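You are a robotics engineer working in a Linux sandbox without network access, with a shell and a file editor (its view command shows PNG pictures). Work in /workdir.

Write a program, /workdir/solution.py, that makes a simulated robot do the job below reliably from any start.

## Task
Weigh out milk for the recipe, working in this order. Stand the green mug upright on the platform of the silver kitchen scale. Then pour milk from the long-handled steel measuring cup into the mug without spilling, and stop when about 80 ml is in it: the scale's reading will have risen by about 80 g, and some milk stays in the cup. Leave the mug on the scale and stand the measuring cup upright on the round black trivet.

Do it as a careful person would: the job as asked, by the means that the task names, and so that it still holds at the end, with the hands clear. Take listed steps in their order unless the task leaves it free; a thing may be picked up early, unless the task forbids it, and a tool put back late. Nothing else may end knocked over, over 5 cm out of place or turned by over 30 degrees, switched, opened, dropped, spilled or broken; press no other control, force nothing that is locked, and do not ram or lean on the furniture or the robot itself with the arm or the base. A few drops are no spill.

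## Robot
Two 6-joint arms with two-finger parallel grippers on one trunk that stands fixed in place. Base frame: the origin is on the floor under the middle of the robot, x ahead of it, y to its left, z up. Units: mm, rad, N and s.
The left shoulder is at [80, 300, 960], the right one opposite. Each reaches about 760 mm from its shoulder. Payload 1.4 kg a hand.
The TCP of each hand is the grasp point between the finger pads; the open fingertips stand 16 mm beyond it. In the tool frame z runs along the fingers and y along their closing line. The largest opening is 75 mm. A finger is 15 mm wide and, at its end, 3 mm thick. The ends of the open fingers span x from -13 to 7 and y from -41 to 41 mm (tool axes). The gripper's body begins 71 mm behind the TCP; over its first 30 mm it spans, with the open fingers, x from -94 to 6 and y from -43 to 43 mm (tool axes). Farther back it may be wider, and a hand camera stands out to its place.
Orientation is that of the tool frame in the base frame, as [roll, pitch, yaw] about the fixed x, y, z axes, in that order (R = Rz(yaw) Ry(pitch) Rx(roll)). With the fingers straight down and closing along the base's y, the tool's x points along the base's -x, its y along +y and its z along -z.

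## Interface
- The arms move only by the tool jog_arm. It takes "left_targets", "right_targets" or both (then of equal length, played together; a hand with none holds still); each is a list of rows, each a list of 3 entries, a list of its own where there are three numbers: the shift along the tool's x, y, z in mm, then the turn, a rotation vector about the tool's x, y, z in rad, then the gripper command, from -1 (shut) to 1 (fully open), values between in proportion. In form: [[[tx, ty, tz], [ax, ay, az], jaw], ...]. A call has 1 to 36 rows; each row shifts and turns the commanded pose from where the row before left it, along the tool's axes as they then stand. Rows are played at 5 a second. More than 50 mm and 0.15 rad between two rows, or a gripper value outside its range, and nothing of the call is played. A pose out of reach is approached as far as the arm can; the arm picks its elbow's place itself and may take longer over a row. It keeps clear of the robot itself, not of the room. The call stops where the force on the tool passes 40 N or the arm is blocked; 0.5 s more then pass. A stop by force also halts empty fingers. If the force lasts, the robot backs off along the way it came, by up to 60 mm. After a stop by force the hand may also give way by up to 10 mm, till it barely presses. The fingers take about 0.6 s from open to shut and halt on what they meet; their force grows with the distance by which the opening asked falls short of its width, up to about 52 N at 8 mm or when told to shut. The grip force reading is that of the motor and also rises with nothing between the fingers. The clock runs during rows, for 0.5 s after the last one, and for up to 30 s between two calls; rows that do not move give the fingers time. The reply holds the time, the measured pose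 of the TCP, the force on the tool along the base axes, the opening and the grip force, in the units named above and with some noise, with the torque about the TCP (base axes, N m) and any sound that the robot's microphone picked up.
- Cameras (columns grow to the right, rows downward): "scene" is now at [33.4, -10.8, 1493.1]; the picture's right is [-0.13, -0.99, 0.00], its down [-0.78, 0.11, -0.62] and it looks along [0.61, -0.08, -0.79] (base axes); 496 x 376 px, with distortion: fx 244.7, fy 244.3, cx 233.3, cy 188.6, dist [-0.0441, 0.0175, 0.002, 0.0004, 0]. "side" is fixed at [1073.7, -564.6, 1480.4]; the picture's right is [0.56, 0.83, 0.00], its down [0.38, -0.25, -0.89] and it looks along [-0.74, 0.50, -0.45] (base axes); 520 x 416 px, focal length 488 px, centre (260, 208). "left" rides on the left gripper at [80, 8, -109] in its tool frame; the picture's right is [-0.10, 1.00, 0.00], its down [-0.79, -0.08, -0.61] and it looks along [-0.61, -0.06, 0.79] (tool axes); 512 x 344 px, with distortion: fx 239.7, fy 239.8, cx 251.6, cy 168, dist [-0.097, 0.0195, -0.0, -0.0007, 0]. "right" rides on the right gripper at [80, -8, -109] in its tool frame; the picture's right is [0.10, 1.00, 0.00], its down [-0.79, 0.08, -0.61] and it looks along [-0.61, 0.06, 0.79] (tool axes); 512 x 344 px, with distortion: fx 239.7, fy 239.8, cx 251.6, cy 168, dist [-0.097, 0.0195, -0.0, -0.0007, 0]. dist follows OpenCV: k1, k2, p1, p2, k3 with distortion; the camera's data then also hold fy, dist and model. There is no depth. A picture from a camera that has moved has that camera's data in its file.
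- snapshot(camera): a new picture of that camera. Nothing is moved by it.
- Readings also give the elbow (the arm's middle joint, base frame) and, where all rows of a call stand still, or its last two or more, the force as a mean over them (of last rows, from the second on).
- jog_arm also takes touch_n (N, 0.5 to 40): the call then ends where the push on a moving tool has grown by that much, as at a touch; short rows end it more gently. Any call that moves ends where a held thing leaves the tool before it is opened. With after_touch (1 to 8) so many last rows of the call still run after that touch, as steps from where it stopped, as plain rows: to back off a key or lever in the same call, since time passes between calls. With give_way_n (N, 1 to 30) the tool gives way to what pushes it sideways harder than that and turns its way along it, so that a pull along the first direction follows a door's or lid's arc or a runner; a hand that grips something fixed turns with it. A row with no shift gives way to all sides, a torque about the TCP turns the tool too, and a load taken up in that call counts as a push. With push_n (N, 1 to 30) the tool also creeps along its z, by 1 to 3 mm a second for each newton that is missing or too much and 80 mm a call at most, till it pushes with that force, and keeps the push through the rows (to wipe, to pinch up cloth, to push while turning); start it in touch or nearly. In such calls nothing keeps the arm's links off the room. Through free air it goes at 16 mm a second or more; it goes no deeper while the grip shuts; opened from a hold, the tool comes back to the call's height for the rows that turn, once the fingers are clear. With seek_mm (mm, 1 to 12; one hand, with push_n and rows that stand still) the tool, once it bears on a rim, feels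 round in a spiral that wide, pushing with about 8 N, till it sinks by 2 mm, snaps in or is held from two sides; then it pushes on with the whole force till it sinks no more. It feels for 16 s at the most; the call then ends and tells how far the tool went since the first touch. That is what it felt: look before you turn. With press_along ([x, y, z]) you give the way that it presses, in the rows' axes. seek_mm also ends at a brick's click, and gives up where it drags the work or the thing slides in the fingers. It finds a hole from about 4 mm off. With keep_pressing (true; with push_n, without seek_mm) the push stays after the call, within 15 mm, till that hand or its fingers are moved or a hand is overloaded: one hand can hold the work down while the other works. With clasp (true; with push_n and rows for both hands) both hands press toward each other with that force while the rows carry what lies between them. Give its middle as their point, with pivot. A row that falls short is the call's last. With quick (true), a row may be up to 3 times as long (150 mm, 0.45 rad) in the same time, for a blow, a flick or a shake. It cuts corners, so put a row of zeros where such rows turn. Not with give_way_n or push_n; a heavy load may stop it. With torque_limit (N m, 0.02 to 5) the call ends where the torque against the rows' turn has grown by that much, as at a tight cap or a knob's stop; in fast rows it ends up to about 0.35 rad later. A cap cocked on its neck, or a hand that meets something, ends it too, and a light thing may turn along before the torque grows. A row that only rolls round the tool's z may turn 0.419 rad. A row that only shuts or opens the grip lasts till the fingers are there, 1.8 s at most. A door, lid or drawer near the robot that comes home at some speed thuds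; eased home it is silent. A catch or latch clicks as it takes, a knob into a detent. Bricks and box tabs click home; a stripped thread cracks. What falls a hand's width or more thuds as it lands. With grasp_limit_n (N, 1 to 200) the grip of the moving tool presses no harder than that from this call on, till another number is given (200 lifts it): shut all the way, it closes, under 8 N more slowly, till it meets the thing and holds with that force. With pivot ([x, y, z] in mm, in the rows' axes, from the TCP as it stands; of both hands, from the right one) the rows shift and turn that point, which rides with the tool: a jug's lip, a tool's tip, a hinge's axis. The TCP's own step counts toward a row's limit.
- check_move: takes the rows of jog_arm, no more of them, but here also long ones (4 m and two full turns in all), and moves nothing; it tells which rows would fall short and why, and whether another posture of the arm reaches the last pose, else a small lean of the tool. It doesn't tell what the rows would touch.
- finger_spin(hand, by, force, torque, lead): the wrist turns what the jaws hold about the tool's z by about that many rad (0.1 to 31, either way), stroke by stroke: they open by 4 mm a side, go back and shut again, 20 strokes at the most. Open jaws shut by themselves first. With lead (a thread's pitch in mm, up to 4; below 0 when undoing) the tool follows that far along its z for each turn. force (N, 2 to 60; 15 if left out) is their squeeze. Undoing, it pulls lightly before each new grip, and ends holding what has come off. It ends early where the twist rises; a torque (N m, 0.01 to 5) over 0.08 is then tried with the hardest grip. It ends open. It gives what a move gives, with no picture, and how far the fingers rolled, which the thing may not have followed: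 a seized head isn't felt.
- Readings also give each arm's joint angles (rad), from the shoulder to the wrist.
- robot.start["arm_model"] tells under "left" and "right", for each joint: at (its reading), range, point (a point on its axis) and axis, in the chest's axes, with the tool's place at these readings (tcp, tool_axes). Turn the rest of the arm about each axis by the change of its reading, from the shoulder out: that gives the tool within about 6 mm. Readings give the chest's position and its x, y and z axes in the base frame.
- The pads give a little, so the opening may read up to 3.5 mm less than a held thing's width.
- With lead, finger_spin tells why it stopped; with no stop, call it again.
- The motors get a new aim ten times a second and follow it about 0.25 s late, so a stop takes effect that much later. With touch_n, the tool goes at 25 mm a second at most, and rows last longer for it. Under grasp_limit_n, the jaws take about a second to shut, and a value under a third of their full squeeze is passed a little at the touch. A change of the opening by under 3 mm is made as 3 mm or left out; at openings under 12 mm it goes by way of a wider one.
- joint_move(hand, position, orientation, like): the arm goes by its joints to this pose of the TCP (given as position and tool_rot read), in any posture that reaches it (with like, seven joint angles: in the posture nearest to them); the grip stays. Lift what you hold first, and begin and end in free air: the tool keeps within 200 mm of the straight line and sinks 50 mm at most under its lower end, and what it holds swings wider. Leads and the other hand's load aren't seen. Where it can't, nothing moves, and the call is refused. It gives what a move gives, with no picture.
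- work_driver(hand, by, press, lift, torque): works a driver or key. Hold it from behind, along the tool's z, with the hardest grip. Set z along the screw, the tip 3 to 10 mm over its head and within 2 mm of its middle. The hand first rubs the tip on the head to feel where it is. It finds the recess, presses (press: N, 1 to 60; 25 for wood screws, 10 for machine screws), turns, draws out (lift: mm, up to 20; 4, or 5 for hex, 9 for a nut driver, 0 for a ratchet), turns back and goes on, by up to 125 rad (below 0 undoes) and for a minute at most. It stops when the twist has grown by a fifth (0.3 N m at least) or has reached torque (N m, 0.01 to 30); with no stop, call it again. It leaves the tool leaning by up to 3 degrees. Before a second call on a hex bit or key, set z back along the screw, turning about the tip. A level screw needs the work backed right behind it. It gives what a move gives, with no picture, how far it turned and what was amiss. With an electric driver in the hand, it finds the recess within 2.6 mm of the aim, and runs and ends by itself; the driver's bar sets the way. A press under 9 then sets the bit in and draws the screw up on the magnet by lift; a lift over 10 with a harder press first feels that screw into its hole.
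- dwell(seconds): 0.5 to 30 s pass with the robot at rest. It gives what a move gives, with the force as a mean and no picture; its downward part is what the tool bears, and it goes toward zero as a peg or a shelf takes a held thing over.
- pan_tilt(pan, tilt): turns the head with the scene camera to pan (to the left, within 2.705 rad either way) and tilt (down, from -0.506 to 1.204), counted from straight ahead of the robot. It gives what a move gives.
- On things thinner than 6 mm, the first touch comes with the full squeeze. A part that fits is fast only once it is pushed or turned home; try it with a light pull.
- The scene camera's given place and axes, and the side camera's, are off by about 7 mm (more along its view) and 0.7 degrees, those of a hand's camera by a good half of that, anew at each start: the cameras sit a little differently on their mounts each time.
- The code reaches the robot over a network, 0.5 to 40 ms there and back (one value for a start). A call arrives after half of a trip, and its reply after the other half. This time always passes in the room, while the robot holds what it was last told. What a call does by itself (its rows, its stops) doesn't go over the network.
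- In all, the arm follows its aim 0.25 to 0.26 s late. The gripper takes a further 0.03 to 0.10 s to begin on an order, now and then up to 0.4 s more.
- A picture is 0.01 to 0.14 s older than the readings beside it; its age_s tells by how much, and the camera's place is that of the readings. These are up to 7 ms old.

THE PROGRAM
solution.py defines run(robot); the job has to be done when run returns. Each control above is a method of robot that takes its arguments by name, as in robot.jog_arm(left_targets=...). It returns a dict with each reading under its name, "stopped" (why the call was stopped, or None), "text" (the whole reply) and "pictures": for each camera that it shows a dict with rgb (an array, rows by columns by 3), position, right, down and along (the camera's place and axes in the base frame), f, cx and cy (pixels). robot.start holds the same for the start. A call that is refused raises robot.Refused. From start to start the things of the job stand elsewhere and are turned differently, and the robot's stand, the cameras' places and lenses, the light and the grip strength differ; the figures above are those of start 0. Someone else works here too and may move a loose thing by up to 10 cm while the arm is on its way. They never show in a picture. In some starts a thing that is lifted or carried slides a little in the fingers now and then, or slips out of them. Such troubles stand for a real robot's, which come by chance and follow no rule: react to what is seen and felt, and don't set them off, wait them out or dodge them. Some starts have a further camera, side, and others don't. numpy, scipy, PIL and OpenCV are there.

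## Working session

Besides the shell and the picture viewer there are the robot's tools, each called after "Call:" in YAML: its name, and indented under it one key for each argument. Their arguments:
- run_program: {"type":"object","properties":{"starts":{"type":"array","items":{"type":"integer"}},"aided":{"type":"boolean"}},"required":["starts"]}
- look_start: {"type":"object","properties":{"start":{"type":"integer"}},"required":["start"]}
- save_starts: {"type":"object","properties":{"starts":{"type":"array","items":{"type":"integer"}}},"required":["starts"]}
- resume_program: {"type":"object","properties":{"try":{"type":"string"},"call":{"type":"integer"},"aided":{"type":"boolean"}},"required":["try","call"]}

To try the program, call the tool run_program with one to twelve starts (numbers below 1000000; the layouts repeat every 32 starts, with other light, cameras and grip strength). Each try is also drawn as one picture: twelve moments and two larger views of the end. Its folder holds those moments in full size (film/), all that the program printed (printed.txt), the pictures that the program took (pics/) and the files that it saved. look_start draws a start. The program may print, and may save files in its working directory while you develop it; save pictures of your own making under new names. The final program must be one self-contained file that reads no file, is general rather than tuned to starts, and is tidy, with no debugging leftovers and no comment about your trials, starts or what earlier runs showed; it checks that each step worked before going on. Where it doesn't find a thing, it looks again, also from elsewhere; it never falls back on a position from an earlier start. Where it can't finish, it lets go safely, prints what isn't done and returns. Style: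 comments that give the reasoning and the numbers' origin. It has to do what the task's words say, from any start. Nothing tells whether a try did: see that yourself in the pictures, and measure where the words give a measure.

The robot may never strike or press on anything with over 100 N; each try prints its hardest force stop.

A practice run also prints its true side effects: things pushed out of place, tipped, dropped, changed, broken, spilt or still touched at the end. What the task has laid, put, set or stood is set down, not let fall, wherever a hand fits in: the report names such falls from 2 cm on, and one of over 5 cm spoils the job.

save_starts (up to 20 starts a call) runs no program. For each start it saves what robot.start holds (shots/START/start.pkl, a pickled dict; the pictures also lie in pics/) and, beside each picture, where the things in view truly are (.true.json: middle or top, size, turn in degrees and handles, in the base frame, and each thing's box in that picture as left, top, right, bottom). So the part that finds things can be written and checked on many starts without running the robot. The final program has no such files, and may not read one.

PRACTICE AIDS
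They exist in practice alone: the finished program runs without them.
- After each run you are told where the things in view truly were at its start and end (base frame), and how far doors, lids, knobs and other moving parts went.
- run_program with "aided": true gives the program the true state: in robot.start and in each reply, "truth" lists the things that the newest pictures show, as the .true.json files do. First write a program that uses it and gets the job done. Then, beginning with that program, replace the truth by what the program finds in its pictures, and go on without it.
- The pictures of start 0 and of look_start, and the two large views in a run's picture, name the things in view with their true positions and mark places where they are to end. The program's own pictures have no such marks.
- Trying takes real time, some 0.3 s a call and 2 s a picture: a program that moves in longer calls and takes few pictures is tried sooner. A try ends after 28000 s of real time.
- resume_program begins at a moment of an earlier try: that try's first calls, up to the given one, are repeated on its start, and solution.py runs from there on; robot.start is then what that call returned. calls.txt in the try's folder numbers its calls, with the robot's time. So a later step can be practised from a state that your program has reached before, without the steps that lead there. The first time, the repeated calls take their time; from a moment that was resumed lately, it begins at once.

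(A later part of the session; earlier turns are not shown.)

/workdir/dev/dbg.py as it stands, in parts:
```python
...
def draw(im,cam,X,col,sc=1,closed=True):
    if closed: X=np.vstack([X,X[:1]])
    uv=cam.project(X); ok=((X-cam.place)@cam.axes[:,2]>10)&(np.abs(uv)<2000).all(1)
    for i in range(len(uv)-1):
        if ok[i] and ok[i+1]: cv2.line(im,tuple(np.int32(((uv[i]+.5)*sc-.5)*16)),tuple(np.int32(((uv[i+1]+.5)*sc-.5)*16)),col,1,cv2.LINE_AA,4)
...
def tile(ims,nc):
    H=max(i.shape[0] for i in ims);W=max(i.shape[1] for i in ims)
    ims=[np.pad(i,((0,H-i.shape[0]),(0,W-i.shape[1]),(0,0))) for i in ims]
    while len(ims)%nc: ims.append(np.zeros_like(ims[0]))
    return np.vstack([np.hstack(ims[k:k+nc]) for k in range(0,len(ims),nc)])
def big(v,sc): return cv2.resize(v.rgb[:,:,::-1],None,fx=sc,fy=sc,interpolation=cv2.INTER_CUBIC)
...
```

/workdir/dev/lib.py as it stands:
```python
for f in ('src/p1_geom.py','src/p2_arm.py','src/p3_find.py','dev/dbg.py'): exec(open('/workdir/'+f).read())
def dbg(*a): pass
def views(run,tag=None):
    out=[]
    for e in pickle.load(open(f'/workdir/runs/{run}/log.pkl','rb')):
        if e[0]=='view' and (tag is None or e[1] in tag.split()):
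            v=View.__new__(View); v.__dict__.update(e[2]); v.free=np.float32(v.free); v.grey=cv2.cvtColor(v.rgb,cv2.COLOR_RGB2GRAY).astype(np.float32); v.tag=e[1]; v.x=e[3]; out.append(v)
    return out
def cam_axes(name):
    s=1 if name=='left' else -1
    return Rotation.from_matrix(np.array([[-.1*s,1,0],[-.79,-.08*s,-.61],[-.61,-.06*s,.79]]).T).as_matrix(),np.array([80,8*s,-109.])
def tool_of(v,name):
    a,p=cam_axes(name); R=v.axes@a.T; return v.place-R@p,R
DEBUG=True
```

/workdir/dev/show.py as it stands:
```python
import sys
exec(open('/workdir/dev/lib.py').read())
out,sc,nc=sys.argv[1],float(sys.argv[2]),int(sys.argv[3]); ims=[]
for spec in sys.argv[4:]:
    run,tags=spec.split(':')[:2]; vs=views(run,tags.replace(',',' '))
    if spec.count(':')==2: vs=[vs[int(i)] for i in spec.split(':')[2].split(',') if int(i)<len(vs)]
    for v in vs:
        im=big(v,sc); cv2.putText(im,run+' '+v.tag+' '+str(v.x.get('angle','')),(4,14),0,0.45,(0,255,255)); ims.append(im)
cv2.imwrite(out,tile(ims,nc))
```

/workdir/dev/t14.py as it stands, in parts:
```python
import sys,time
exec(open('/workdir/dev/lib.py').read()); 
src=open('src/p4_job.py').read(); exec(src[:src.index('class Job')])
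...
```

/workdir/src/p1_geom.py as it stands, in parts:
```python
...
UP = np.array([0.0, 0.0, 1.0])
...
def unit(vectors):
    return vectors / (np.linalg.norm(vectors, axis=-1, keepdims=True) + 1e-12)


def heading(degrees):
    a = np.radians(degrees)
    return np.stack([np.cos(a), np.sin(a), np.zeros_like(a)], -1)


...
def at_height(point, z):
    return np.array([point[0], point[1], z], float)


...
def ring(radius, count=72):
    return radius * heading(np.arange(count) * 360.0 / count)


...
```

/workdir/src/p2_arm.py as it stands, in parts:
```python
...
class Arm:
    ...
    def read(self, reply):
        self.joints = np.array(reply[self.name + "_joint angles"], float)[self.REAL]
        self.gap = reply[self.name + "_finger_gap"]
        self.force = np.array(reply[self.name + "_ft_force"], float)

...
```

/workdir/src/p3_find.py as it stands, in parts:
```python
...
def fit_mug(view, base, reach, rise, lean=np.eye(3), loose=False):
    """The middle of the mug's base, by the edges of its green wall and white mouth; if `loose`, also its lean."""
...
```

Call:
run_program:
  starts: [3,5]
  aided: true

```text
start 3: the program crashed; ended at 35 s after 18 calls; force stops 0; side effects: none; picture: runs/013_start3/film.png
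truly, at the start (base frame, mm): mug middle [595.0, -231.0, 947.0], turned 131.0 degrees; kitchen scale pan top [638.0, -50.0, 918.0], turned -90.0 degrees; measuring cup middle [709.0, 73.0, 926.0], turned -90.0 degrees; trivet top [525.0, 183.0, 918.0], turned -85.0 degrees; trivet middle [525.0, 183.0, 909.0], turned -85.0 degrees; kitchen scale tare button middle [534.0, -105.0, 919.0], slid to -0.0 (shut 0.0, open 2.0); top right drawer unit drawer middle [609.0, -200.0, 781.0], slid to 0.0 (shut 0.0, open 475.0); right base cupboard door middle [409.0, 201.0, 511.0], turned to 0.0 degrees (shut 0.0, open 108.0); kitchen scale middle [620.0, -50.0, 909.0], turned -90.0 degrees; second right drawer unit drawer middle [609.0, -200.0, 637.0], slid to 0.0 (shut 0.0, open 475.0)
truly, at the end (base frame, mm): mug middle [613.0, -259.0, 948.0], turned 113.0 degrees; kitchen scale pan top [638.0, -50.0, 918.0], turned -90.0 degrees; measuring cup middle [709.0, 73.0, 926.0], turned -90.0 degrees; trivet top [525.0, 183.0, 918.0], turned -85.0 degrees; kitchen scale tare button middle [534.0, -105.0, 919.0], slid to -0.0 (shut 0.0, open 2.0); kitchen scale middle [620.0, -50.0, 909.0], turned -90.0 degrees; top right drawer unit drawer middle [609.0, -200.0, 781.0], slid to 0.0 (shut 0.0, open 475.0); trivet middle [525.0, 183.0, 909.0], turned -85.0 degrees; second right drawer unit drawer middle [609.0, -200.0, 637.0], slid to 0.0 (shut 0.0, open 475.0)
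truly, parts that move: kitchen scale tare button slides from 0 (shut) to 2 (open) mm: -0 at the start, -0 to -0 on the way, -0 at the end; top right drawer unit drawer slides from 0 (shut) to 475 (open) mm: 0 at the start, 0 to 0 on the way, 0 at the end; right base cupboard door turns from 0 (shut) to 108 (open) degrees: 0 at the start, 0 to 0 on the way, 0 at the end; second right drawer unit drawer slides from 0 (shut) to 475 (open) mm: 0 at the start, 0 to 0 on the way, 0 at the end
Traceback (most recent call last):
  File "solution.py", line 900, in run
    try: _run(_Rec(robot))
         ~~~~^^^^^^^^^^^^^
  File "solution.py", line 872, in run
    job.move_mug()
    ~~~~~~~~~~~~^^
  File "solution.py", line 733, in move_mug
    arm.shift(42 * UP, pace=10)
    ~~~~~~~~~^^^^^^^^^^^^^^^^^^
  File "solution.py", line 370, in shift
    self.line(self.pose(self.goal)[0] + vector, **options)
    ~~~~~~~~~^^^^^^^^^^^^^^^^^^^^^^^^^^^^^^^^^^^^^^^^^^^^^
  File "solution.py", line 367, in line
    self.trace(poses, **options)
    ~~~~~~~~~~^^^^^^^^^^^^^^^^^^
  File "solution.py", line 355, in trace
    self.follow(path[1:], **options)
    ~~~~~~~~~~~^^^^^^^^^^^^^^^^^^^^^
  File "solution.py", line 347, in follow
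    self.send(commands, **options)
    ~~~~~~~~~^^^^^^^^^^^^^^^^^^^^^
  File "solution.py", line 337, in send
    raise Stopped("the %s arm was stopped: %s" % (self.name, reply["stopped"] or "out of reach"))
<run_path>.Stopped: the right arm was stopped: stopped in row 7 (right hand): the held thing left the tool; the commanded pose is now the measured one

start 5: the program crashed; ended at 142 s after 106 calls; force stops 0; side effects: spilled 38 ml or g; cup is still touched; something was spilt; picture: runs/013_start5/film.png
truly, at the start (base frame, mm): mug middle [481.0, -274.0, 947.0], turned 118.0 degrees; kitchen scale pan top [588.0, -100.0, 918.0], turned -90.0 degrees; measuring cup middle [659.0, 23.0, 926.0], turned -90.0 degrees; trivet top [423.0, 159.0, 918.0], turned -39.0 degrees; trivet middle [423.0, 159.0, 909.0], turned -39.0 degrees; kitchen scale tare button middle [484.0, -155.0, 919.0], slid to -0.0 (shut 0.0, open 2.0); crumb tub middle [722.0, 325.0, 926.0], turned -73.0 degrees
truly, at the end (base frame, mm): mug middle [596.0, -104.0, 965.0], turned 140.0 degrees; kitchen scale pan top [588.0, -100.0, 918.0], turned -90.0 degrees; measuring cup middle [446.0, 107.0, 944.0], turned -83.0 degrees; trivet top [423.0, 159.0, 918.0], turned -39.0 degrees; kitchen scale tare button middle [484.0, -155.0, 919.0], slid to -0.0 (shut 0.0, open 2.0); trivet middle [423.0, 159.0, 909.0], turned -39.0 degrees; kitchen scale middle [570.0, -100.0, 909.0], turned -90.0 degrees; top right drawer unit drawer middle [559.0, -250.0, 781.0], slid to 0.0 (shut 0.0, open 475.0); second right drawer unit drawer middle [559.0, -250.0, 637.0], slid to 0.0 (shut 0.0, open 475.0); crumb tub middle [722.0, 325.0, 926.0], turned -73.0 degrees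; herb jar middle [834.0, 193.0, 967.0], turned 11.0 degrees; herb jar lid middle [834.0, 193.0, 1028.0], turned 11.0 degrees
truly, parts that move: kitchen scale tare button slides from 0 (shut) to 2 (open) mm: -0 at the start, -0 to -0 on the way, -0 at the end; top right drawer unit drawer slides from 0 (shut) to 475 (open) mm: 0 at the start, 0 to 0 on the way, 0 at the end; second right drawer unit drawer slides from 0 (shut) to 475 (open) mm: 0 at the start, 0 to 0 on the way, 0 at the end
Traceback (most recent call last):
  File "solution.py", line 900, in run
    try: _run(_Rec(robot))
         ~~~~^^^^^^^^^^^^^
  File "solution.py", line 879, in run
    job.put_cup()
    ~~~~~~~~~~~^^
  File "solution.py", line 853, in put_cup
    arm.shift(-5 * UP, pace=4)
    ~~~~~~~~~^^^^^^^^^^^^^^^^^
  File "solution.py", line 370, in shift
    self.line(self.pose(self.goal)[0] + vector, **options)
    ~~~~~~~~~^^^^^^^^^^^^^^^^^^^^^^^^^^^^^^^^^^^^^^^^^^^^^
  File "solution.py", line 367, in line
    self.trace(poses, **options)
    ~~~~~~~~~~^^^^^^^^^^^^^^^^^^
  File "solution.py", line 354, in trace
    raise Trouble("the %s arm cannot reach %s" % (self.name, np.round(place)))
<run_path>.Trouble: the left arm cannot reach [430.  81. 968.]
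```

```bash
cd /workdir && cat runs/013_start3/dbg.txt | tail -5; cat runs/013_start5/dbg.txt | grep -v '^ sq'; python3 dev/show.py /tmp/a.png 1 3 013_start5:fit_cup,before,at,shut,lift,over,trivet,trivetR
```

```text
fit_mug r [-1.   0.2  2.3] 0.79
 sq r [0.1 0.2 0.2] 0.26 324
fit_mug r [-0.5 -0.8 -1.8] 0.83
at mug [ 0.9 -0.3  0.9]
gap 9.5
survey [ 489.8 -285.8  900. ] [568.4 -97.6 918. ] [656.4  65.6 900. ] -90.0 [425.6 154.7 918. ] q 0.80 0.70 0.98 0.81
fit_mug r [ 8.6  1.2 -3.3] 0.86
plan right handle 115 take -28 put 19 final 163 40 43 46.0
fit_mug r [ 0.4 -5.4  2.2] 0.79
fit_mug r [-0.6  0.6  0.7] 0.79
at mug [-0.5 -0.2  0. ]
gap 10.3
lifted 10.1 [-4.9 -0.8 37. ]
hover 7.2 [ 1.5 -1.4 22.4]
low [-3.  -2.1  4.6]
down [-0.7 -2.1  4. ]
fit_mug r [20.7 -3.7  4.9] 0.88
scale [ 3.2 -0.5 -8.5] 0.1 0.92
scale [-0.7  0.   1.5] 0.3 0.90
mug R [12.1  4.9  0. ] [ 56.  -13.6   0. ] 0.76
fit_mug l [-6.9 12.6  0.6] 0.70
fit_cup l [-2.5  4.6 10. ] 0.93
fit_cup l [-3.8  0.9 -4. ] 0.85
fit_cup l [-3.8  0.1 -2.2] 0.57
at cup [-0.3  0.2  4. ]
at cup [-0.3  0.2  4. ]
shut 2.1 [-2.2 -1.1  2.1]
lift 2.1 [-0.9 -1.5 47.4] [ 1.4  1.7 -0.3]
pour 9 9.0 [  4.8   4.1 165.5] 96.8
pour 12 11.9 [  4.4   4.2 161.7] 98.4
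pour 15 14.9 [  4.8   5.3 156. ] 99.9
pour 18 18.0 [  3.8   3.6 150.1] 101.5
pour 21 21.0 [  4.5   3.  152. ] 103.0
pour 24 24.1 [  4.3   3.1 148.7] 104.6
pour 27 26.8 [  5.3   5.  150.2] 106.2
pour 30 29.8 [  5.    3.8 149.5] 107.7
pour 33 32.8 [  5.7   3.4 152.1] 109.3
pour 36 35.9 [  5.5   4.3 150.9] 110.9
pour 39 38.5 [  5.    3.9 151.6] 112.4
pour 42 41.8 [  5.3   4.8 150.3] 114.0
pour 45 44.4 [  5.3   4.3 152.2] 115.5
pour 48 47.5 [  4.3   3.  151.8] 117.0
pour 51 50.7 [  5.6   5.1 151.1] 118.6
down 10.0 [ 0.  -0.8  5.5]
down 5.0 [0.7 0.3 3.5]
```

View /tmp/a.png

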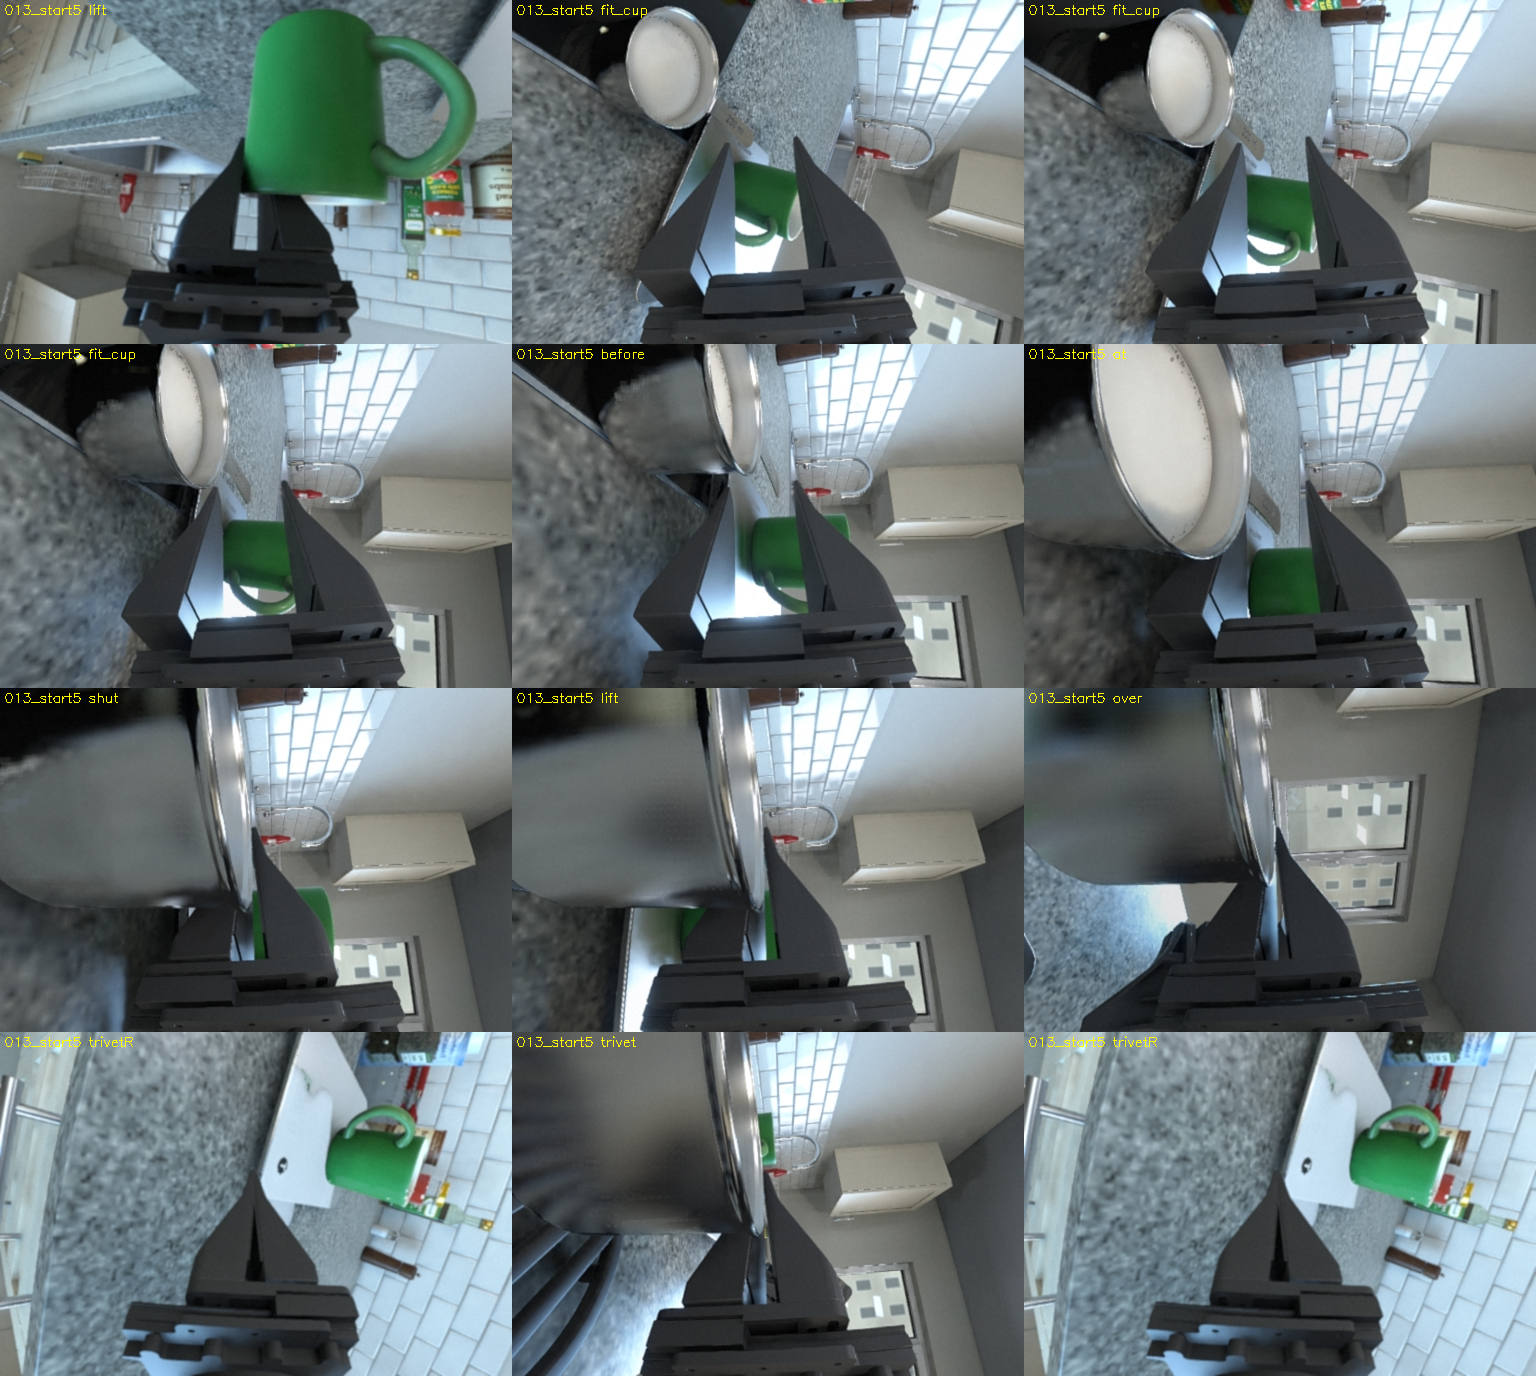

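```bash
cd /workdir && cat > dev/t16.py <<'E'
import sys
exec(open('/workdir/dev/lib.py').read())
ims=[]
for v in views(sys.argv[1],'lcd'):
    im=np.rot90(v.rgb[:260,220:512,::-1]).copy(); im=cv2.resize(im,None,fx=1.4,fy=1.4,interpolation=cv2.INTER_CUBIC); cv2.putText(im,str(v.x['angle']),(4,24),0,0.8,(0,255,255),2); ims.append(im)
cv2.imwrite('/tmp/a.png',tile(ims,4))
E
python3 dev/t16.py 013_start5; ls runs/013_start5/pics | tail -30
```

```text
090_right.json
090_right.png
092_right.json
092_right.png
094_right.json
094_right.png
095_scene.json
095_scene.png
096_left.json
096_left.png
098_right.json
098_right.png
100_right.json
100_right.png
102_right.json
102_right.png
105_right.json
105_right.png
107_right.json
107_right.png
112_right.json
112_right.png
115_right.json
115_right.png
117_left.json
117_left.png
118_right.json
118_right.png
119_scene.json
119_scene.png
```

View /tmp/a.png

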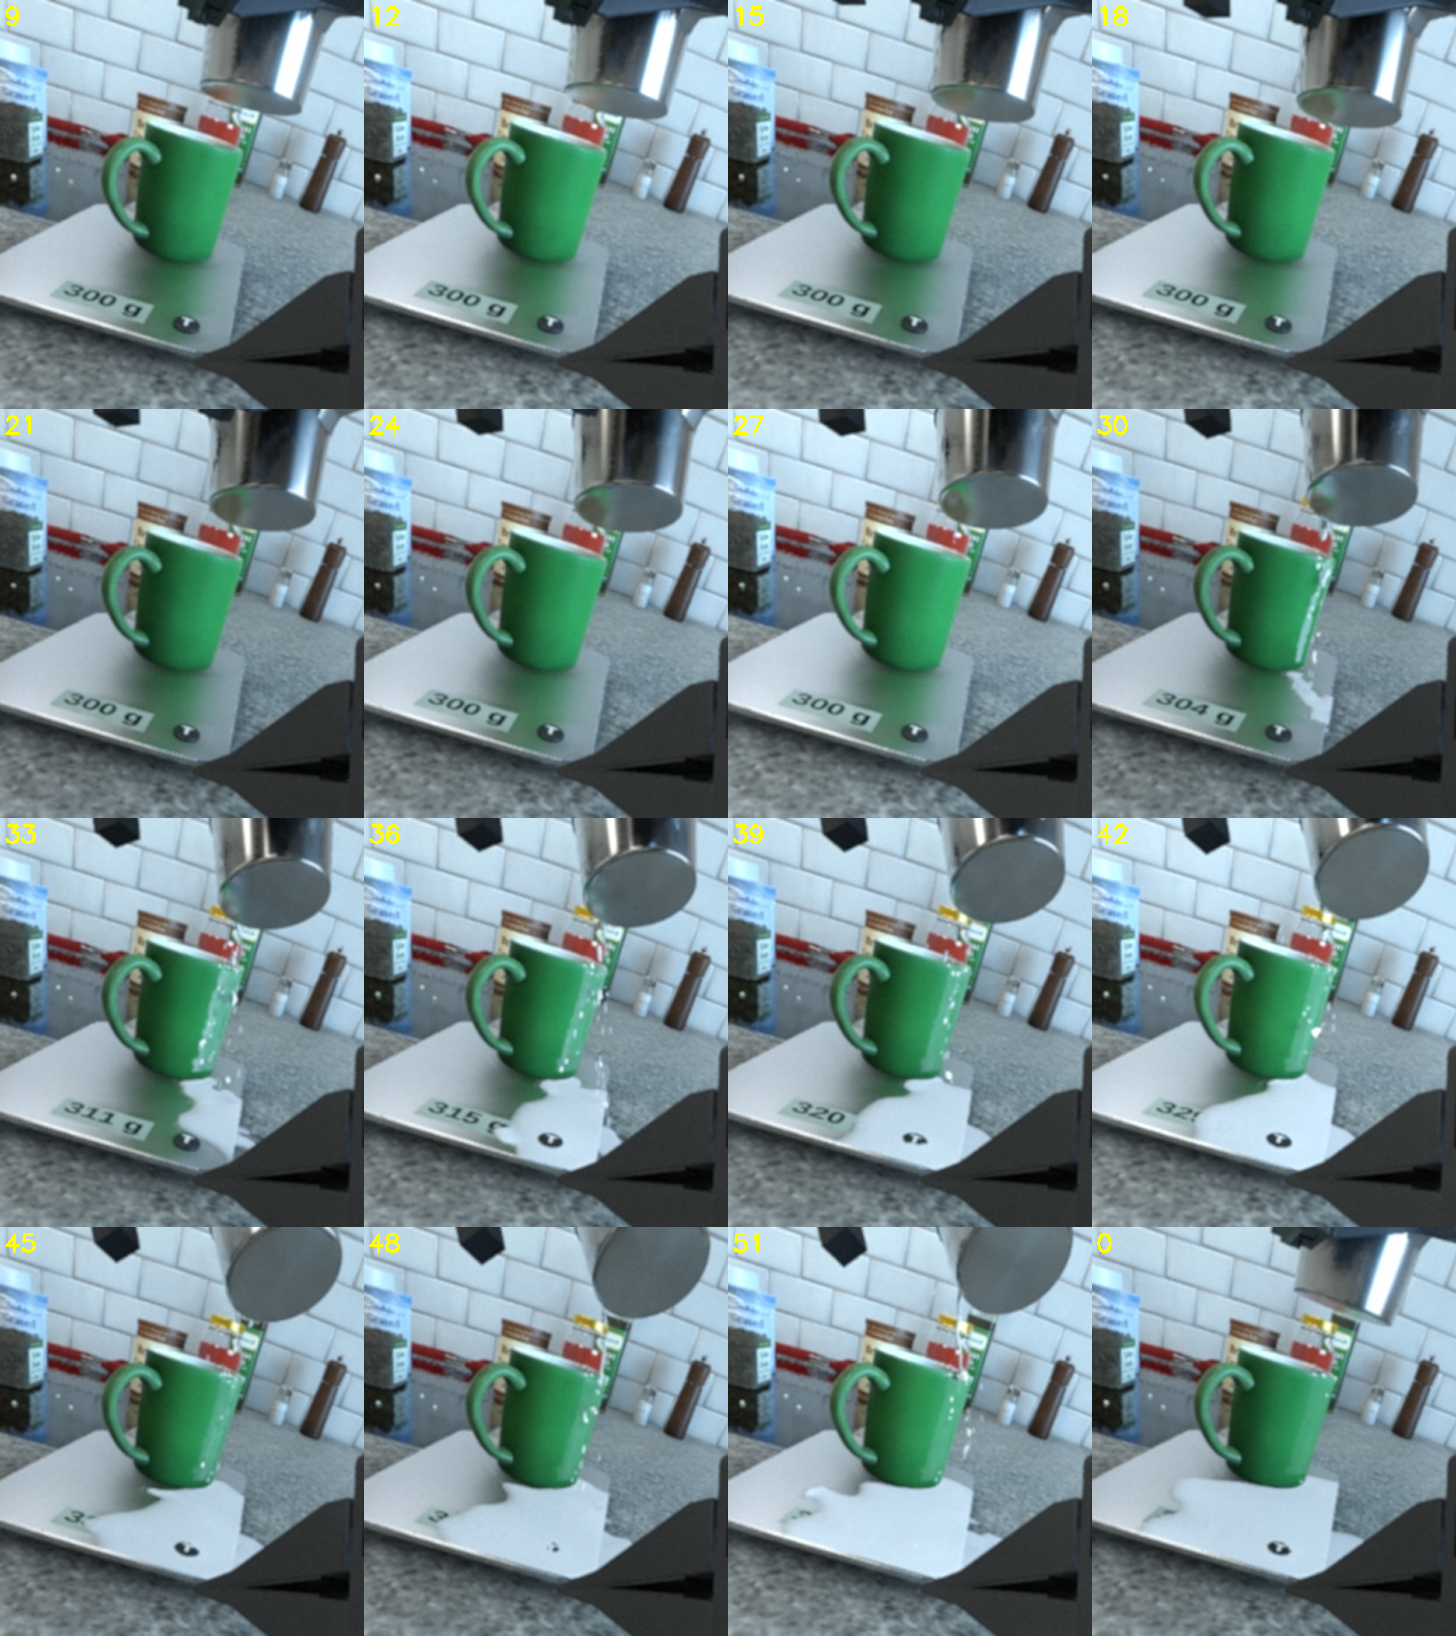

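```bash
cd /workdir && python3 - <<'E'
import cv2,numpy as np
d='runs/013_start5/pics/'
a=cv2.imread(d+'095_scene.png'); 
a=cv2.resize(a[80:230,200:350],None,fx=5,fy=5,interpolation=cv2.INTER_CUBIC)
ims=[a]
for f in ('094_right','105_right','107_right'):
    b=np.rot90(cv2.imread(d+f+'.png')[70:220,362:512]).copy(); ims.append(cv2.resize(b,None,fx=5,fy=5,interpolation=cv2.INTER_CUBIC))
cv2.imwrite('/tmp/a.png',np.vstack([np.hstack(ims[:2]),np.hstack(ims[2:])]))
E
python3 - <<'E'
import pickle
L=pickle.load(open('/workdir/runs/013_start5/log.pkl','rb'))
c=[e for e in L if e[0]=='call']
for e in c[-22:-19]: print(e[1], e[3].get('truth'), e[3]['text'][:600])
E
```

```text
snapshot [{'name': 'mug', 'centre': [596.0, -104.0, 965.0], 'size': [116.0, 78.0, 95.0], 'yaw': 140.0, 'tilt': 0, 'foot_top_z': [918.0, 1013.0], 'handles': [[555.0, -69.0, 973.0]]}, {'name': 'kitchen scale pan', 'top': [588.0, -100.0, 918.0], 'size': [146.0, 140.0], 'yaw': -90.0}, {'name': 'measuring cup', 'centre': [565.0, -180.0, 1118.0], 'size': [165.0, 78.0, 52.0], 'yaw': -121.0, 'tilt': 42, 'foot_top_z': [1038.0, 1197.0], 'handles': [[559.0, -203.0, 1167.0]]}, {'name': 'trivet', 'top': [423.0, 159.0, 918.0], 'size': [122.0, 122.0], 'yaw': -39.0}, {'name': 'kitchen scale tare button', 'centre': [484.0, -155.0, 919.0], 'handles': [[484.0, -155.0, 921.0]], 'moves': 'slides', 'axis': [0.0, 0.0, -1.0], 'now': -0.0, 'shut_open': [0.0, 2.0]}, {'name': 'kitchen scale', 'centre': [570.0, -100.0, 909.0], 'size': [170.0, 220.0, 18.0], 'yaw': -90.0, 'tilt': 0, 'foot_top_z': [900.0, 918.0]}, {'name': 'top right drawer unit drawer', 'centre': [559.0, -250.0, 781.0], 'handles': [[312.0, -250.0, 797.0]], 'moves': 'slides', 'axis': [-1.0, 0.0, 0.0], 'now': 0.0, 'shut_open': [0.0, 475.0]}, {'name': 'trivet', 'centre':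 [423.0, 159.0, 909.0], 'size': [180.0, 180.0, 18.0], 'yaw': -39.0, 'tilt': 0, 'foot_top_z': [900.0, 918.0]}, {'name': 'second right drawer unit drawer', 'centre': [559.0, -250.0, 637.0], 'handles': [[312.0, -250.0, 653.0]], 'moves': 'slides', 'axis': [-1.0, 0.0, 0.0], 'now': 0.0, 'shut_open': [0.0, 475.0]}, {'name': 'lid', 'centre': [970.0, -90.0, 1054.0], 'size': [61.0, 60.0, 14.0], 'yaw': -80.0, 'tilt': 0, 'foot_top_z': [1047.0, 1061.0]}] taken
jog_arm [{'name': 'mug', 'centre': [596.0, -104.0, 965.0], 'size': [116.0, 78.0, 95.0], 'yaw': 140.0, 'tilt': 0, 'foot_top_z': [918.0, 1013.0], 'handles': [[555.0, -69.0, 973.0]]}, {'name': 'kitchen scale pan', 'top': [588.0, -100.0, 918.0], 'size': [146.0, 140.0], 'yaw': -90.0}, {'name': 'measuring cup', 'centre': [566.0, -179.0, 1124.0], 'size': [165.0, 78.0, 52.0], 'yaw': -121.0, 'tilt': 45, 'foot_top_z': [1042.0, 1205.0], 'handles': [[561.0, -200.0, 1174.0]]}, {'name': 'trivet', 'top': [423.0, 159.0, 918.0], 'size': [122.0, 122.0], 'yaw': -39.0}, {'name': 'kitchen scale tare button', 'centre': [484.0, -155.0, 919.0], 'handles': [[484.0, -155.0, 921.0]], 'moves': 'slides', 'axis': [0.0, 0.0, -1.0], 'now': -0.0, 'shut_open': [0.0, 2.0]}, {'name': 'kitchen scale', 'centre': [570.0, -100.0, 909.0], 'size': [170.0, 220.0, 18.0], 'yaw': -90.0, 'tilt': 0, 'foot_top_z': [900.0, 918.0]}, {'name': 'top right drawer unit drawer', 'centre': [559.0, -250.0, 781.0], 'handles': [[312.0, -250.0, 797.0]], 'moves': 'slides', 'axis': [-1.0, 0.0, 0.0], 'now': 0.0, 'shut_open': [0.0, 475.0]}, {'name': 'trivet', 'centre': [423.0, 159.0, 909.0], 'size': [180.0, 180.0, 18.0], 'yaw': -39.0, 'tilt': 0, 'foot_top_z': [900.0, 918.0]}, {'name': 'second right drawer unit drawer', 'centre': [559.0, -250.0, 637.0], 'handles': [[312.0, -250.0, 653.0]], 'moves':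 'slides', 'axis': [-1.0, 0.0, 0.0], 'now': 0.0, 'shut_open': [0.0, 475.0]}, {'name': 'lid', 'centre': [970.0, -90.0, 1054.0], 'size': [61.0, 60.0, 14.0], 'yaw': -80.0, 'tilt': 0, 'foot_top_z': [1047.0, 1061.0]}] clock: 115.5
left_position: [553.7, -164.8, 1174.2]
left_tool_rot: [1.189, 0.653, 0.131]
left_ft_force: [-3.8, 2.1, -1.0]
left_wrist_torque: [0.05, 0.01, -0.04]
left_finger_gap: 1.7
left_grip_force: 43.6
left_joint angles: [0.675, 0.721, 0.0, 1.215, -0.709, 1.072, -0.712]
left_elbow: [211.8, 178.9, 1157.9]
right_position: [413.2, -177.8, 949.4]
right_tool_rot: [2.318, -0.22, 2.084]
right_ft_force: [0.3, -0.1, 1.4]
right_wrist_torque: [-0.01, 0.01, 0.04]
right_finger_gap: 0.0
right_grip_force: 43.6
right_joint angles: [0.012, -0.042, 0.0, 2.339, 0.133, 1.068, 1.358]
right_elbow: [68.7, -300.1, 
snapshot [{'name': 'mug', 'centre': [596.0, -104.0, 965.0], 'size': [116.0, 78.0, 95.0], 'yaw': 140.0, 'tilt': 0, 'foot_top_z': [918.0, 1013.0], 'handles': [[555.0, -69.0, 973.0]]}, {'name': 'kitchen scale pan', 'top': [588.0, -100.0, 918.0], 'size': [146.0, 140.0], 'yaw': -90.0}, {'name': 'measuring cup', 'centre': [566.0, -179.0, 1124.0], 'size': [165.0, 78.0, 52.0], 'yaw': -121.0, 'tilt': 45, 'foot_top_z': [1042.0, 1205.0], 'handles': [[561.0, -200.0, 1174.0]]}, {'name': 'trivet', 'top': [423.0, 159.0, 918.0], 'size': [122.0, 122.0], 'yaw': -39.0}, {'name': 'kitchen scale tare button', 'centre': [484.0, -155.0, 919.0], 'handles': [[484.0, -155.0, 921.0]], 'moves': 'slides', 'axis': [0.0, 0.0, -1.0], 'now': -0.0, 'shut_open': [0.0, 2.0]}, {'name': 'kitchen scale', 'centre': [570.0, -100.0, 909.0], 'size': [170.0, 220.0, 18.0], 'yaw': -90.0, 'tilt': 0, 'foot_top_z': [900.0, 918.0]}, {'name': 'top right drawer unit drawer', 'centre': [559.0, -250.0, 781.0], 'handles': [[312.0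, -250.0, 797.0]], 'moves': 'slides', 'axis': [-1.0, 0.0, 0.0], 'now': 0.0, 'shut_open': [0.0, 475.0]}, {'name': 'trivet', 'centre': [423.0, 159.0, 909.0], 'size': [180.0, 180.0, 18.0], 'yaw': -39.0, 'tilt': 0, 'foot_top_z': [900.0, 918.0]}, {'name': 'second right drawer unit drawer', 'centre': [559.0, -250.0, 637.0], 'handles': [[312.0, -250.0, 653.0]], 'moves': 'slides', 'axis': [-1.0, 0.0, 0.0], 'now': 0.0, 'shut_open': [0.0, 475.0]}, {'name': 'lid', 'centre': [970.0, -90.0, 1054.0], 'size': [61.0, 60.0, 14.0], 'yaw': -80.0, 'tilt': 0, 'foot_top_z': [1047.0, 1061.0]}] taken
```

View /tmp/a.png

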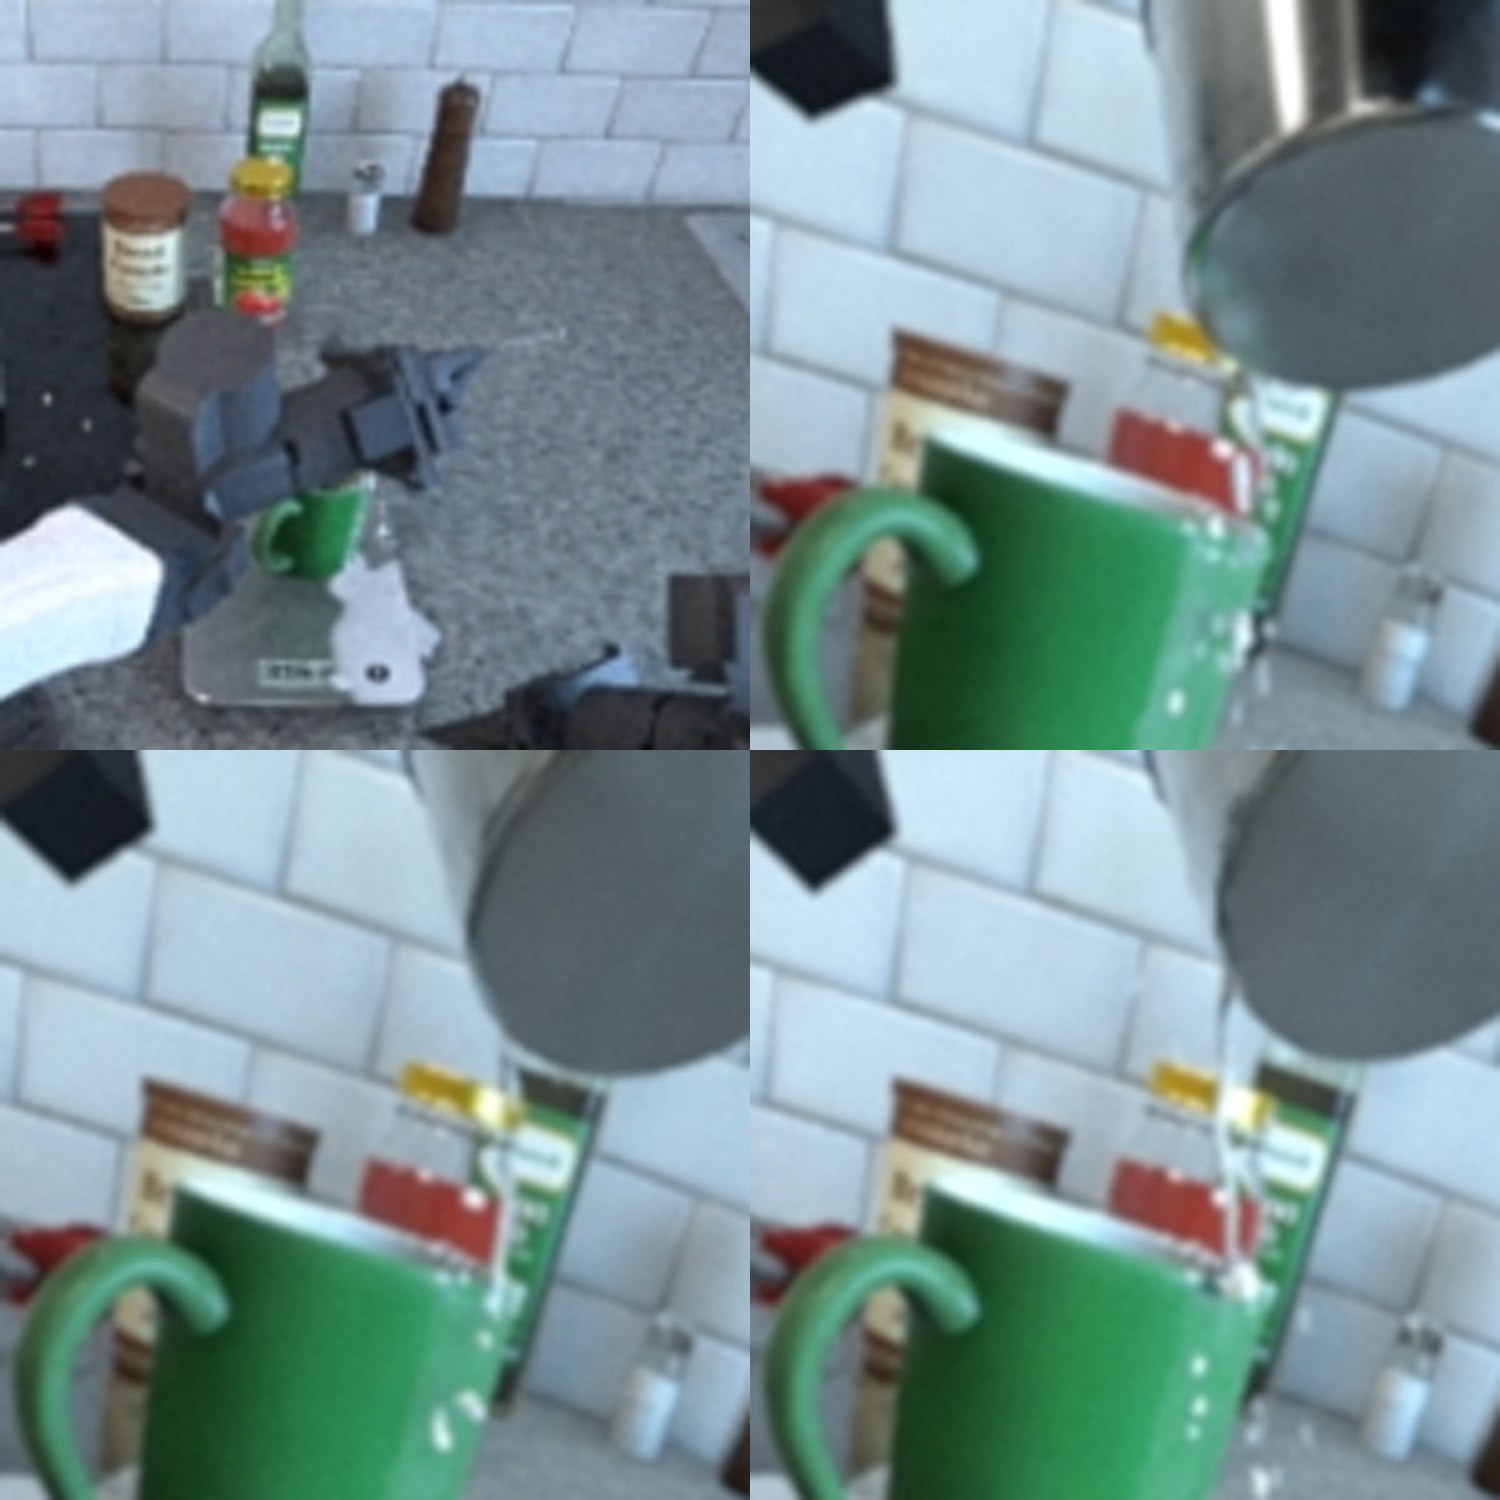

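```bash
cd /workdir && cat > dev/t17.py <<'E'
import sys
exec(open('/workdir/dev/lib.py').read())
L=pickle.load(open(f'runs/{sys.argv[1]}/log.pkl','rb'))
last=None
for e in L:
    if e[0]=='call':
        if 'left_position' in e[3]: st=e[3]
        tr={t['name']:t for t in e[3].get('truth',[])}
    if e[0]=='view' and e[1] in('lcd','over','shut','lift') and 'measuring cup' in tr and 'mug' in tr:
        c=tr['measuring cup']; m=tr['mug']; M=np.array(m['centre'])-19*heading(m['yaw'])
        R=Rotation.from_euler('xyz',st['left_tool_rot']).as_matrix()
        print(e[1],e[3].get('angle'),c['centre'],c['yaw'],c['tilt'],c['foot_top_z'],c['handles'],'M',M[:2],'read',st['left_position'],'up',R[:,1])
E
python3 dev/t17.py 013_start5; grep -n "" runs/013_start5/calls.txt | sed -n 50,72p
```

```text
lift None [659.0, 23.0, 926.0] -90.0 0 [900.0, 952.0] [[659.0, -26.0, 950.0]] M [ 487.73 -292.36] read [281.3, 419.9, 1153.2] up [-0.26  0.97  0.01]
shut None [656.0, 21.0, 932.0] -87.0 3 [903.0, 961.0] [[660.0, -28.0, 955.0]] M [ 610.55 -116.21] read [640.0, 1.3, 974.4] up [-0.02  0.    1.  ]
lift None [656.0, 21.0, 976.0] -87.0 3 [946.0, 1006.0] [[659.0, -28.0, 999.0]] M [ 610.55 -116.21] read [640.0, 1.5, 1020.7] up [-0.02 -0.01  1.  ]
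over None [565.0, -178.0, 1076.0] -125.0 2 [1048.0, 1103.0] [[538.0, -218.0, 1100.0]] M [ 610.55 -116.21] read [532.8, -183.9, 1120.8] up [-0.04  0.01  1.  ]
lcd 9 [560.0, -184.0, 1080.0] -126.0 10 [1039.0, 1121.0] [[536.0, -221.0, 1111.0]] M [ 610.55 -116.21] read [532.3, -184.6, 1127.3] up [0.07 0.11 0.99]
lcd 12 [560.0, -184.0, 1080.0] -125.0 13 [1034.0, 1125.0] [[536.0, -220.0, 1113.0]] M [ 610.55 -116.21] read [532.7, -184.3, 1128.0] up [0.12 0.14 0.98]
lcd 15 [558.0, -185.0, 1080.0] -125.0 16 [1030.0, 1129.0] [[537.0, -220.0, 1115.0]] M [ 610.55 -116.21] read [534.1, -183.3, 1128.9] up [0.16 0.17 0.97]
lcd 18 [557.0, -187.0, 1079.0] -125.0 19 [1026.0, 1133.0] [[537.0, -220.0, 1117.0]] M [ 610.55 -116.21] read [534.5, -183.2, 1129.2] up [0.2  0.2  0.96]
lcd 21 [559.0, -187.0, 1086.0] -125.0 22 [1029.0, 1144.0] [[540.0, -219.0, 1125.0]] M [ 610.55 -116.21] read [536.4, -182.2, 1136.7] up [0.24 0.23 0.94]
lcd 24 [558.0, -187.0, 1089.0] -125.0 25 [1027.0, 1150.0] [[541.0, -218.0, 1130.0]] M [ 610.55 -116.21] read [537.8, -180.7, 1138.9] up [0.28 0.26 0.92]
lcd 27 [560.0, -185.0, 1093.0] -124.0 27 [1028.0, 1158.0] [[545.0, -215.0, 1135.0]] M [ 610.55 -116.21] read [540.6, -178.3, 1144.1] up [0.31 0.29 0.91]
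lcd 30 [560.0, -186.0, 1098.0] -124.0 30 [1030.0, 1166.0] [[546.0, -214.0, 1142.0]] M [ 610.55 -116.21] read [541.6, -177.7, 1148.9] up [0.35 0.31 0.88]
lcd 33 [562.0, -185.0, 1105.0] -123.0 33 [1033.0, 1176.0] [[550.0, -212.0, 1150.0]] M [ 610.55 -116.21] read [544.3, -175.3, 1156.3] up [0.38 0.35 0.86]
lcd 36 [563.0, -183.0, 1108.0] -122.0 36 [1034.0, 1183.0] [[553.0, -209.0, 1155.0]] M [ 610.55 -116.21] read [546.7, -172.5, 1159.8] up [0.42 0.37 0.83]
lcd 39 [563.0, -183.0, 1113.0] -122.0 39 [1036.0, 1190.0] [[554.0, -207.0, 1161.0]] M [ 610.55 -116.21] read [547.9, -171.0, 1164.6] up [0.45 0.39 0.8 ]
lcd 42 [565.0, -180.0, 1118.0] -121.0 42 [1038.0, 1197.0] [[559.0, -203.0, 1167.0]] M [ 610.55 -116.21] read [551.6, -167.4, 1168.5] up [0.48 0.42 0.77]
lcd 45 [566.0, -179.0, 1124.0] -121.0 45 [1042.0, 1205.0] [[561.0, -200.0, 1174.0]] M [ 610.55 -116.21] read [553.7, -164.8, 1174.2] up [0.51 0.44 0.74]
lcd 48 [567.0, -179.0, 1128.0] -120.0 48 [1044.0, 1212.0] [[564.0, -197.0, 1179.0]] M [ 610.55 -116.21] read [555.6, -163.0, 1178.2] up [0.54 0.46 0.7 ]
lcd 51 [571.0, -175.0, 1132.0] -118.0 51 [1046.0, 1218.0] [[570.0, -192.0, 1183.0]] M [ 610.55 -116.21] read [560.6, -158.6, 1181.7] up [0.57 0.49 0.66]
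lcd 0 [566.0, -182.0, 1083.0] -126.0 0 [1057.0, 1110.0] [[538.0, -222.0, 1107.0]] M [ 610.55 -116.21] read [533.1, -187.1, 1128.3] up [-0.07  0.04  1.  ]
50:50 79.7 s jog_arm
51:51 79.7 s snapshot
52:52 82.2 s jog_arm
53:53 82.3 s snapshot
54:54 85.4 s jog_arm
55:55 91.7 s jog_arm
56:56 91.7 s snapshot
57:57 93.0 s jog_arm
58:58 93.7 s jog_arm
59:59 93.7 s snapshot
60:60 96.8 s jog_arm
61:61 96.8 s snapshot
62:62 98.4 s jog_arm
63:63 98.4 s snapshot
64:64 99.9 s jog_arm
65:65 99.9 s snapshot
66:66 101.5 s jog_arm
67:67 101.5 s snapshot
68:68 103.0 s jog_arm
69:69 103.0 s snapshot
70:70 104.6 s jog_arm
71:71 104.6 s snapshot
72:72 106.2 s jog_arm
```

```bash
cd /workdir && ls shots/*/pics/*side.png | tr '\n' ' '; cat > dev/t18.py <<'E'
import sys
exec(open('/workdir/dev/lib.py').read())
def cup_truth(c,way):
    u=np.sin(np.radians(c['tilt']))*heading(way)+np.cos(np.radians(c['tilt']))*UP
    h=heading(c['yaw']); h=unit(h-UP*(h@u)/u[2]); return np.array(c['centre'])-43.5*h-26*u,np.c_[h,np.cross(u,h),u]
if __name__=='__main__':
  L=pickle.load(open(f'runs/013_start5/log.pkl','rb')); vs=iter(views('013_start5','lcd')); ims=[]
  for e in L:
    if e[0]=='call': tr={t['name']:t for t in e[3].get('truth',[])}
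    if e[0]=='view' and e[1]=='lcd':
        v=next(vs); c=tr['measuring cup']; m=tr['mug']; M=at_height(np.array(m['centre'])-19*heading(m['yaw']),918)
        if v.x['angle'] not in (15,24,36,48): continue
        b,l,q=fit_mug(v,M,15,15); print(b-M,q); v.place+=M-b
        B,R=cup_truth(c,39); im=big(v,4)
        for r,h in ((30,0),(38.5,51)): draw(im,v,B+(ring(r)+h*UP)@R.T,(0,255,255),4)
        for h in (0,95): draw(im,v,M+ring(39)+h*UP,(0,0,255),4)
        ims.append(np.rot90(im[240:1000,1300:]))
  cv2.imwrite('/tmp/a.png',tile(ims,2))
E
python3 dev/t18.py; python3 - <<'E'
import cv2,numpy as np,glob
f=sorted(glob.glob('/workdir/runs/013_start5/pics/*scene.png')); print(f)
cv2.imwrite('/tmp/b.png',np.hstack([cv2.resize(cv2.imread(x)[60:260,120:380],None,fx=3,fy=3,interpolation=cv2.INTER_CUBIC) for x in (f[-3],f[-1])]))
E
```

```text
shots/0/pics/000_side.png shots/1/pics/000_side.png shots/10/pics/000_side.png shots/11/pics/000_side.png shots/12/pics/000_side.png shots/13/pics/000_side.png shots/14/pics/000_side.png shots/15/pics/000_side.png shots/16/pics/000_side.png shots/17/pics/000_side.png shots/18/pics/000_side.png shots/19/pics/000_side.png shots/2/pics/000_side.png shots/20/pics/000_side.png shots/21/pics/000_side.png shots/22/pics/000_side.png shots/23/pics/000_side.png shots/24/pics/000_side.png shots/25/pics/000_side.png shots/26/pics/000_side.png shots/27/pics/000_side.png shots/28/pics/000_side.png shots/29/pics/000_side.png shots/3/pics/000_side.png shots/30/pics/000_side.png shots/31/pics/000_side.png shots/4/pics/000_side.png shots/5/pics/000_side.png shots/6/pics/000_side.png shots/7/pics/000_side.png shots/8/pics/000_side.png shots/9/pics/000_side.png [6.12 3.16 2.17] 0.7541135486471018
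[6.98 3.18 1.99] 0.757938346880491
[8.71 3.62 1.49] 0.7122899021397526
[5.2  2.51 1.98] 0.7130211016736405
['/workdir/runs/013_start5/pics/000_scene.png', '/workdir/runs/013_start5/pics/005_scene.png', '/workdir/runs/013_start5/pics/072_scene.png', '/workdir/runs/013_start5/pics/095_scene.png', '/workdir/runs/013_start5/pics/119_scene.png']
```

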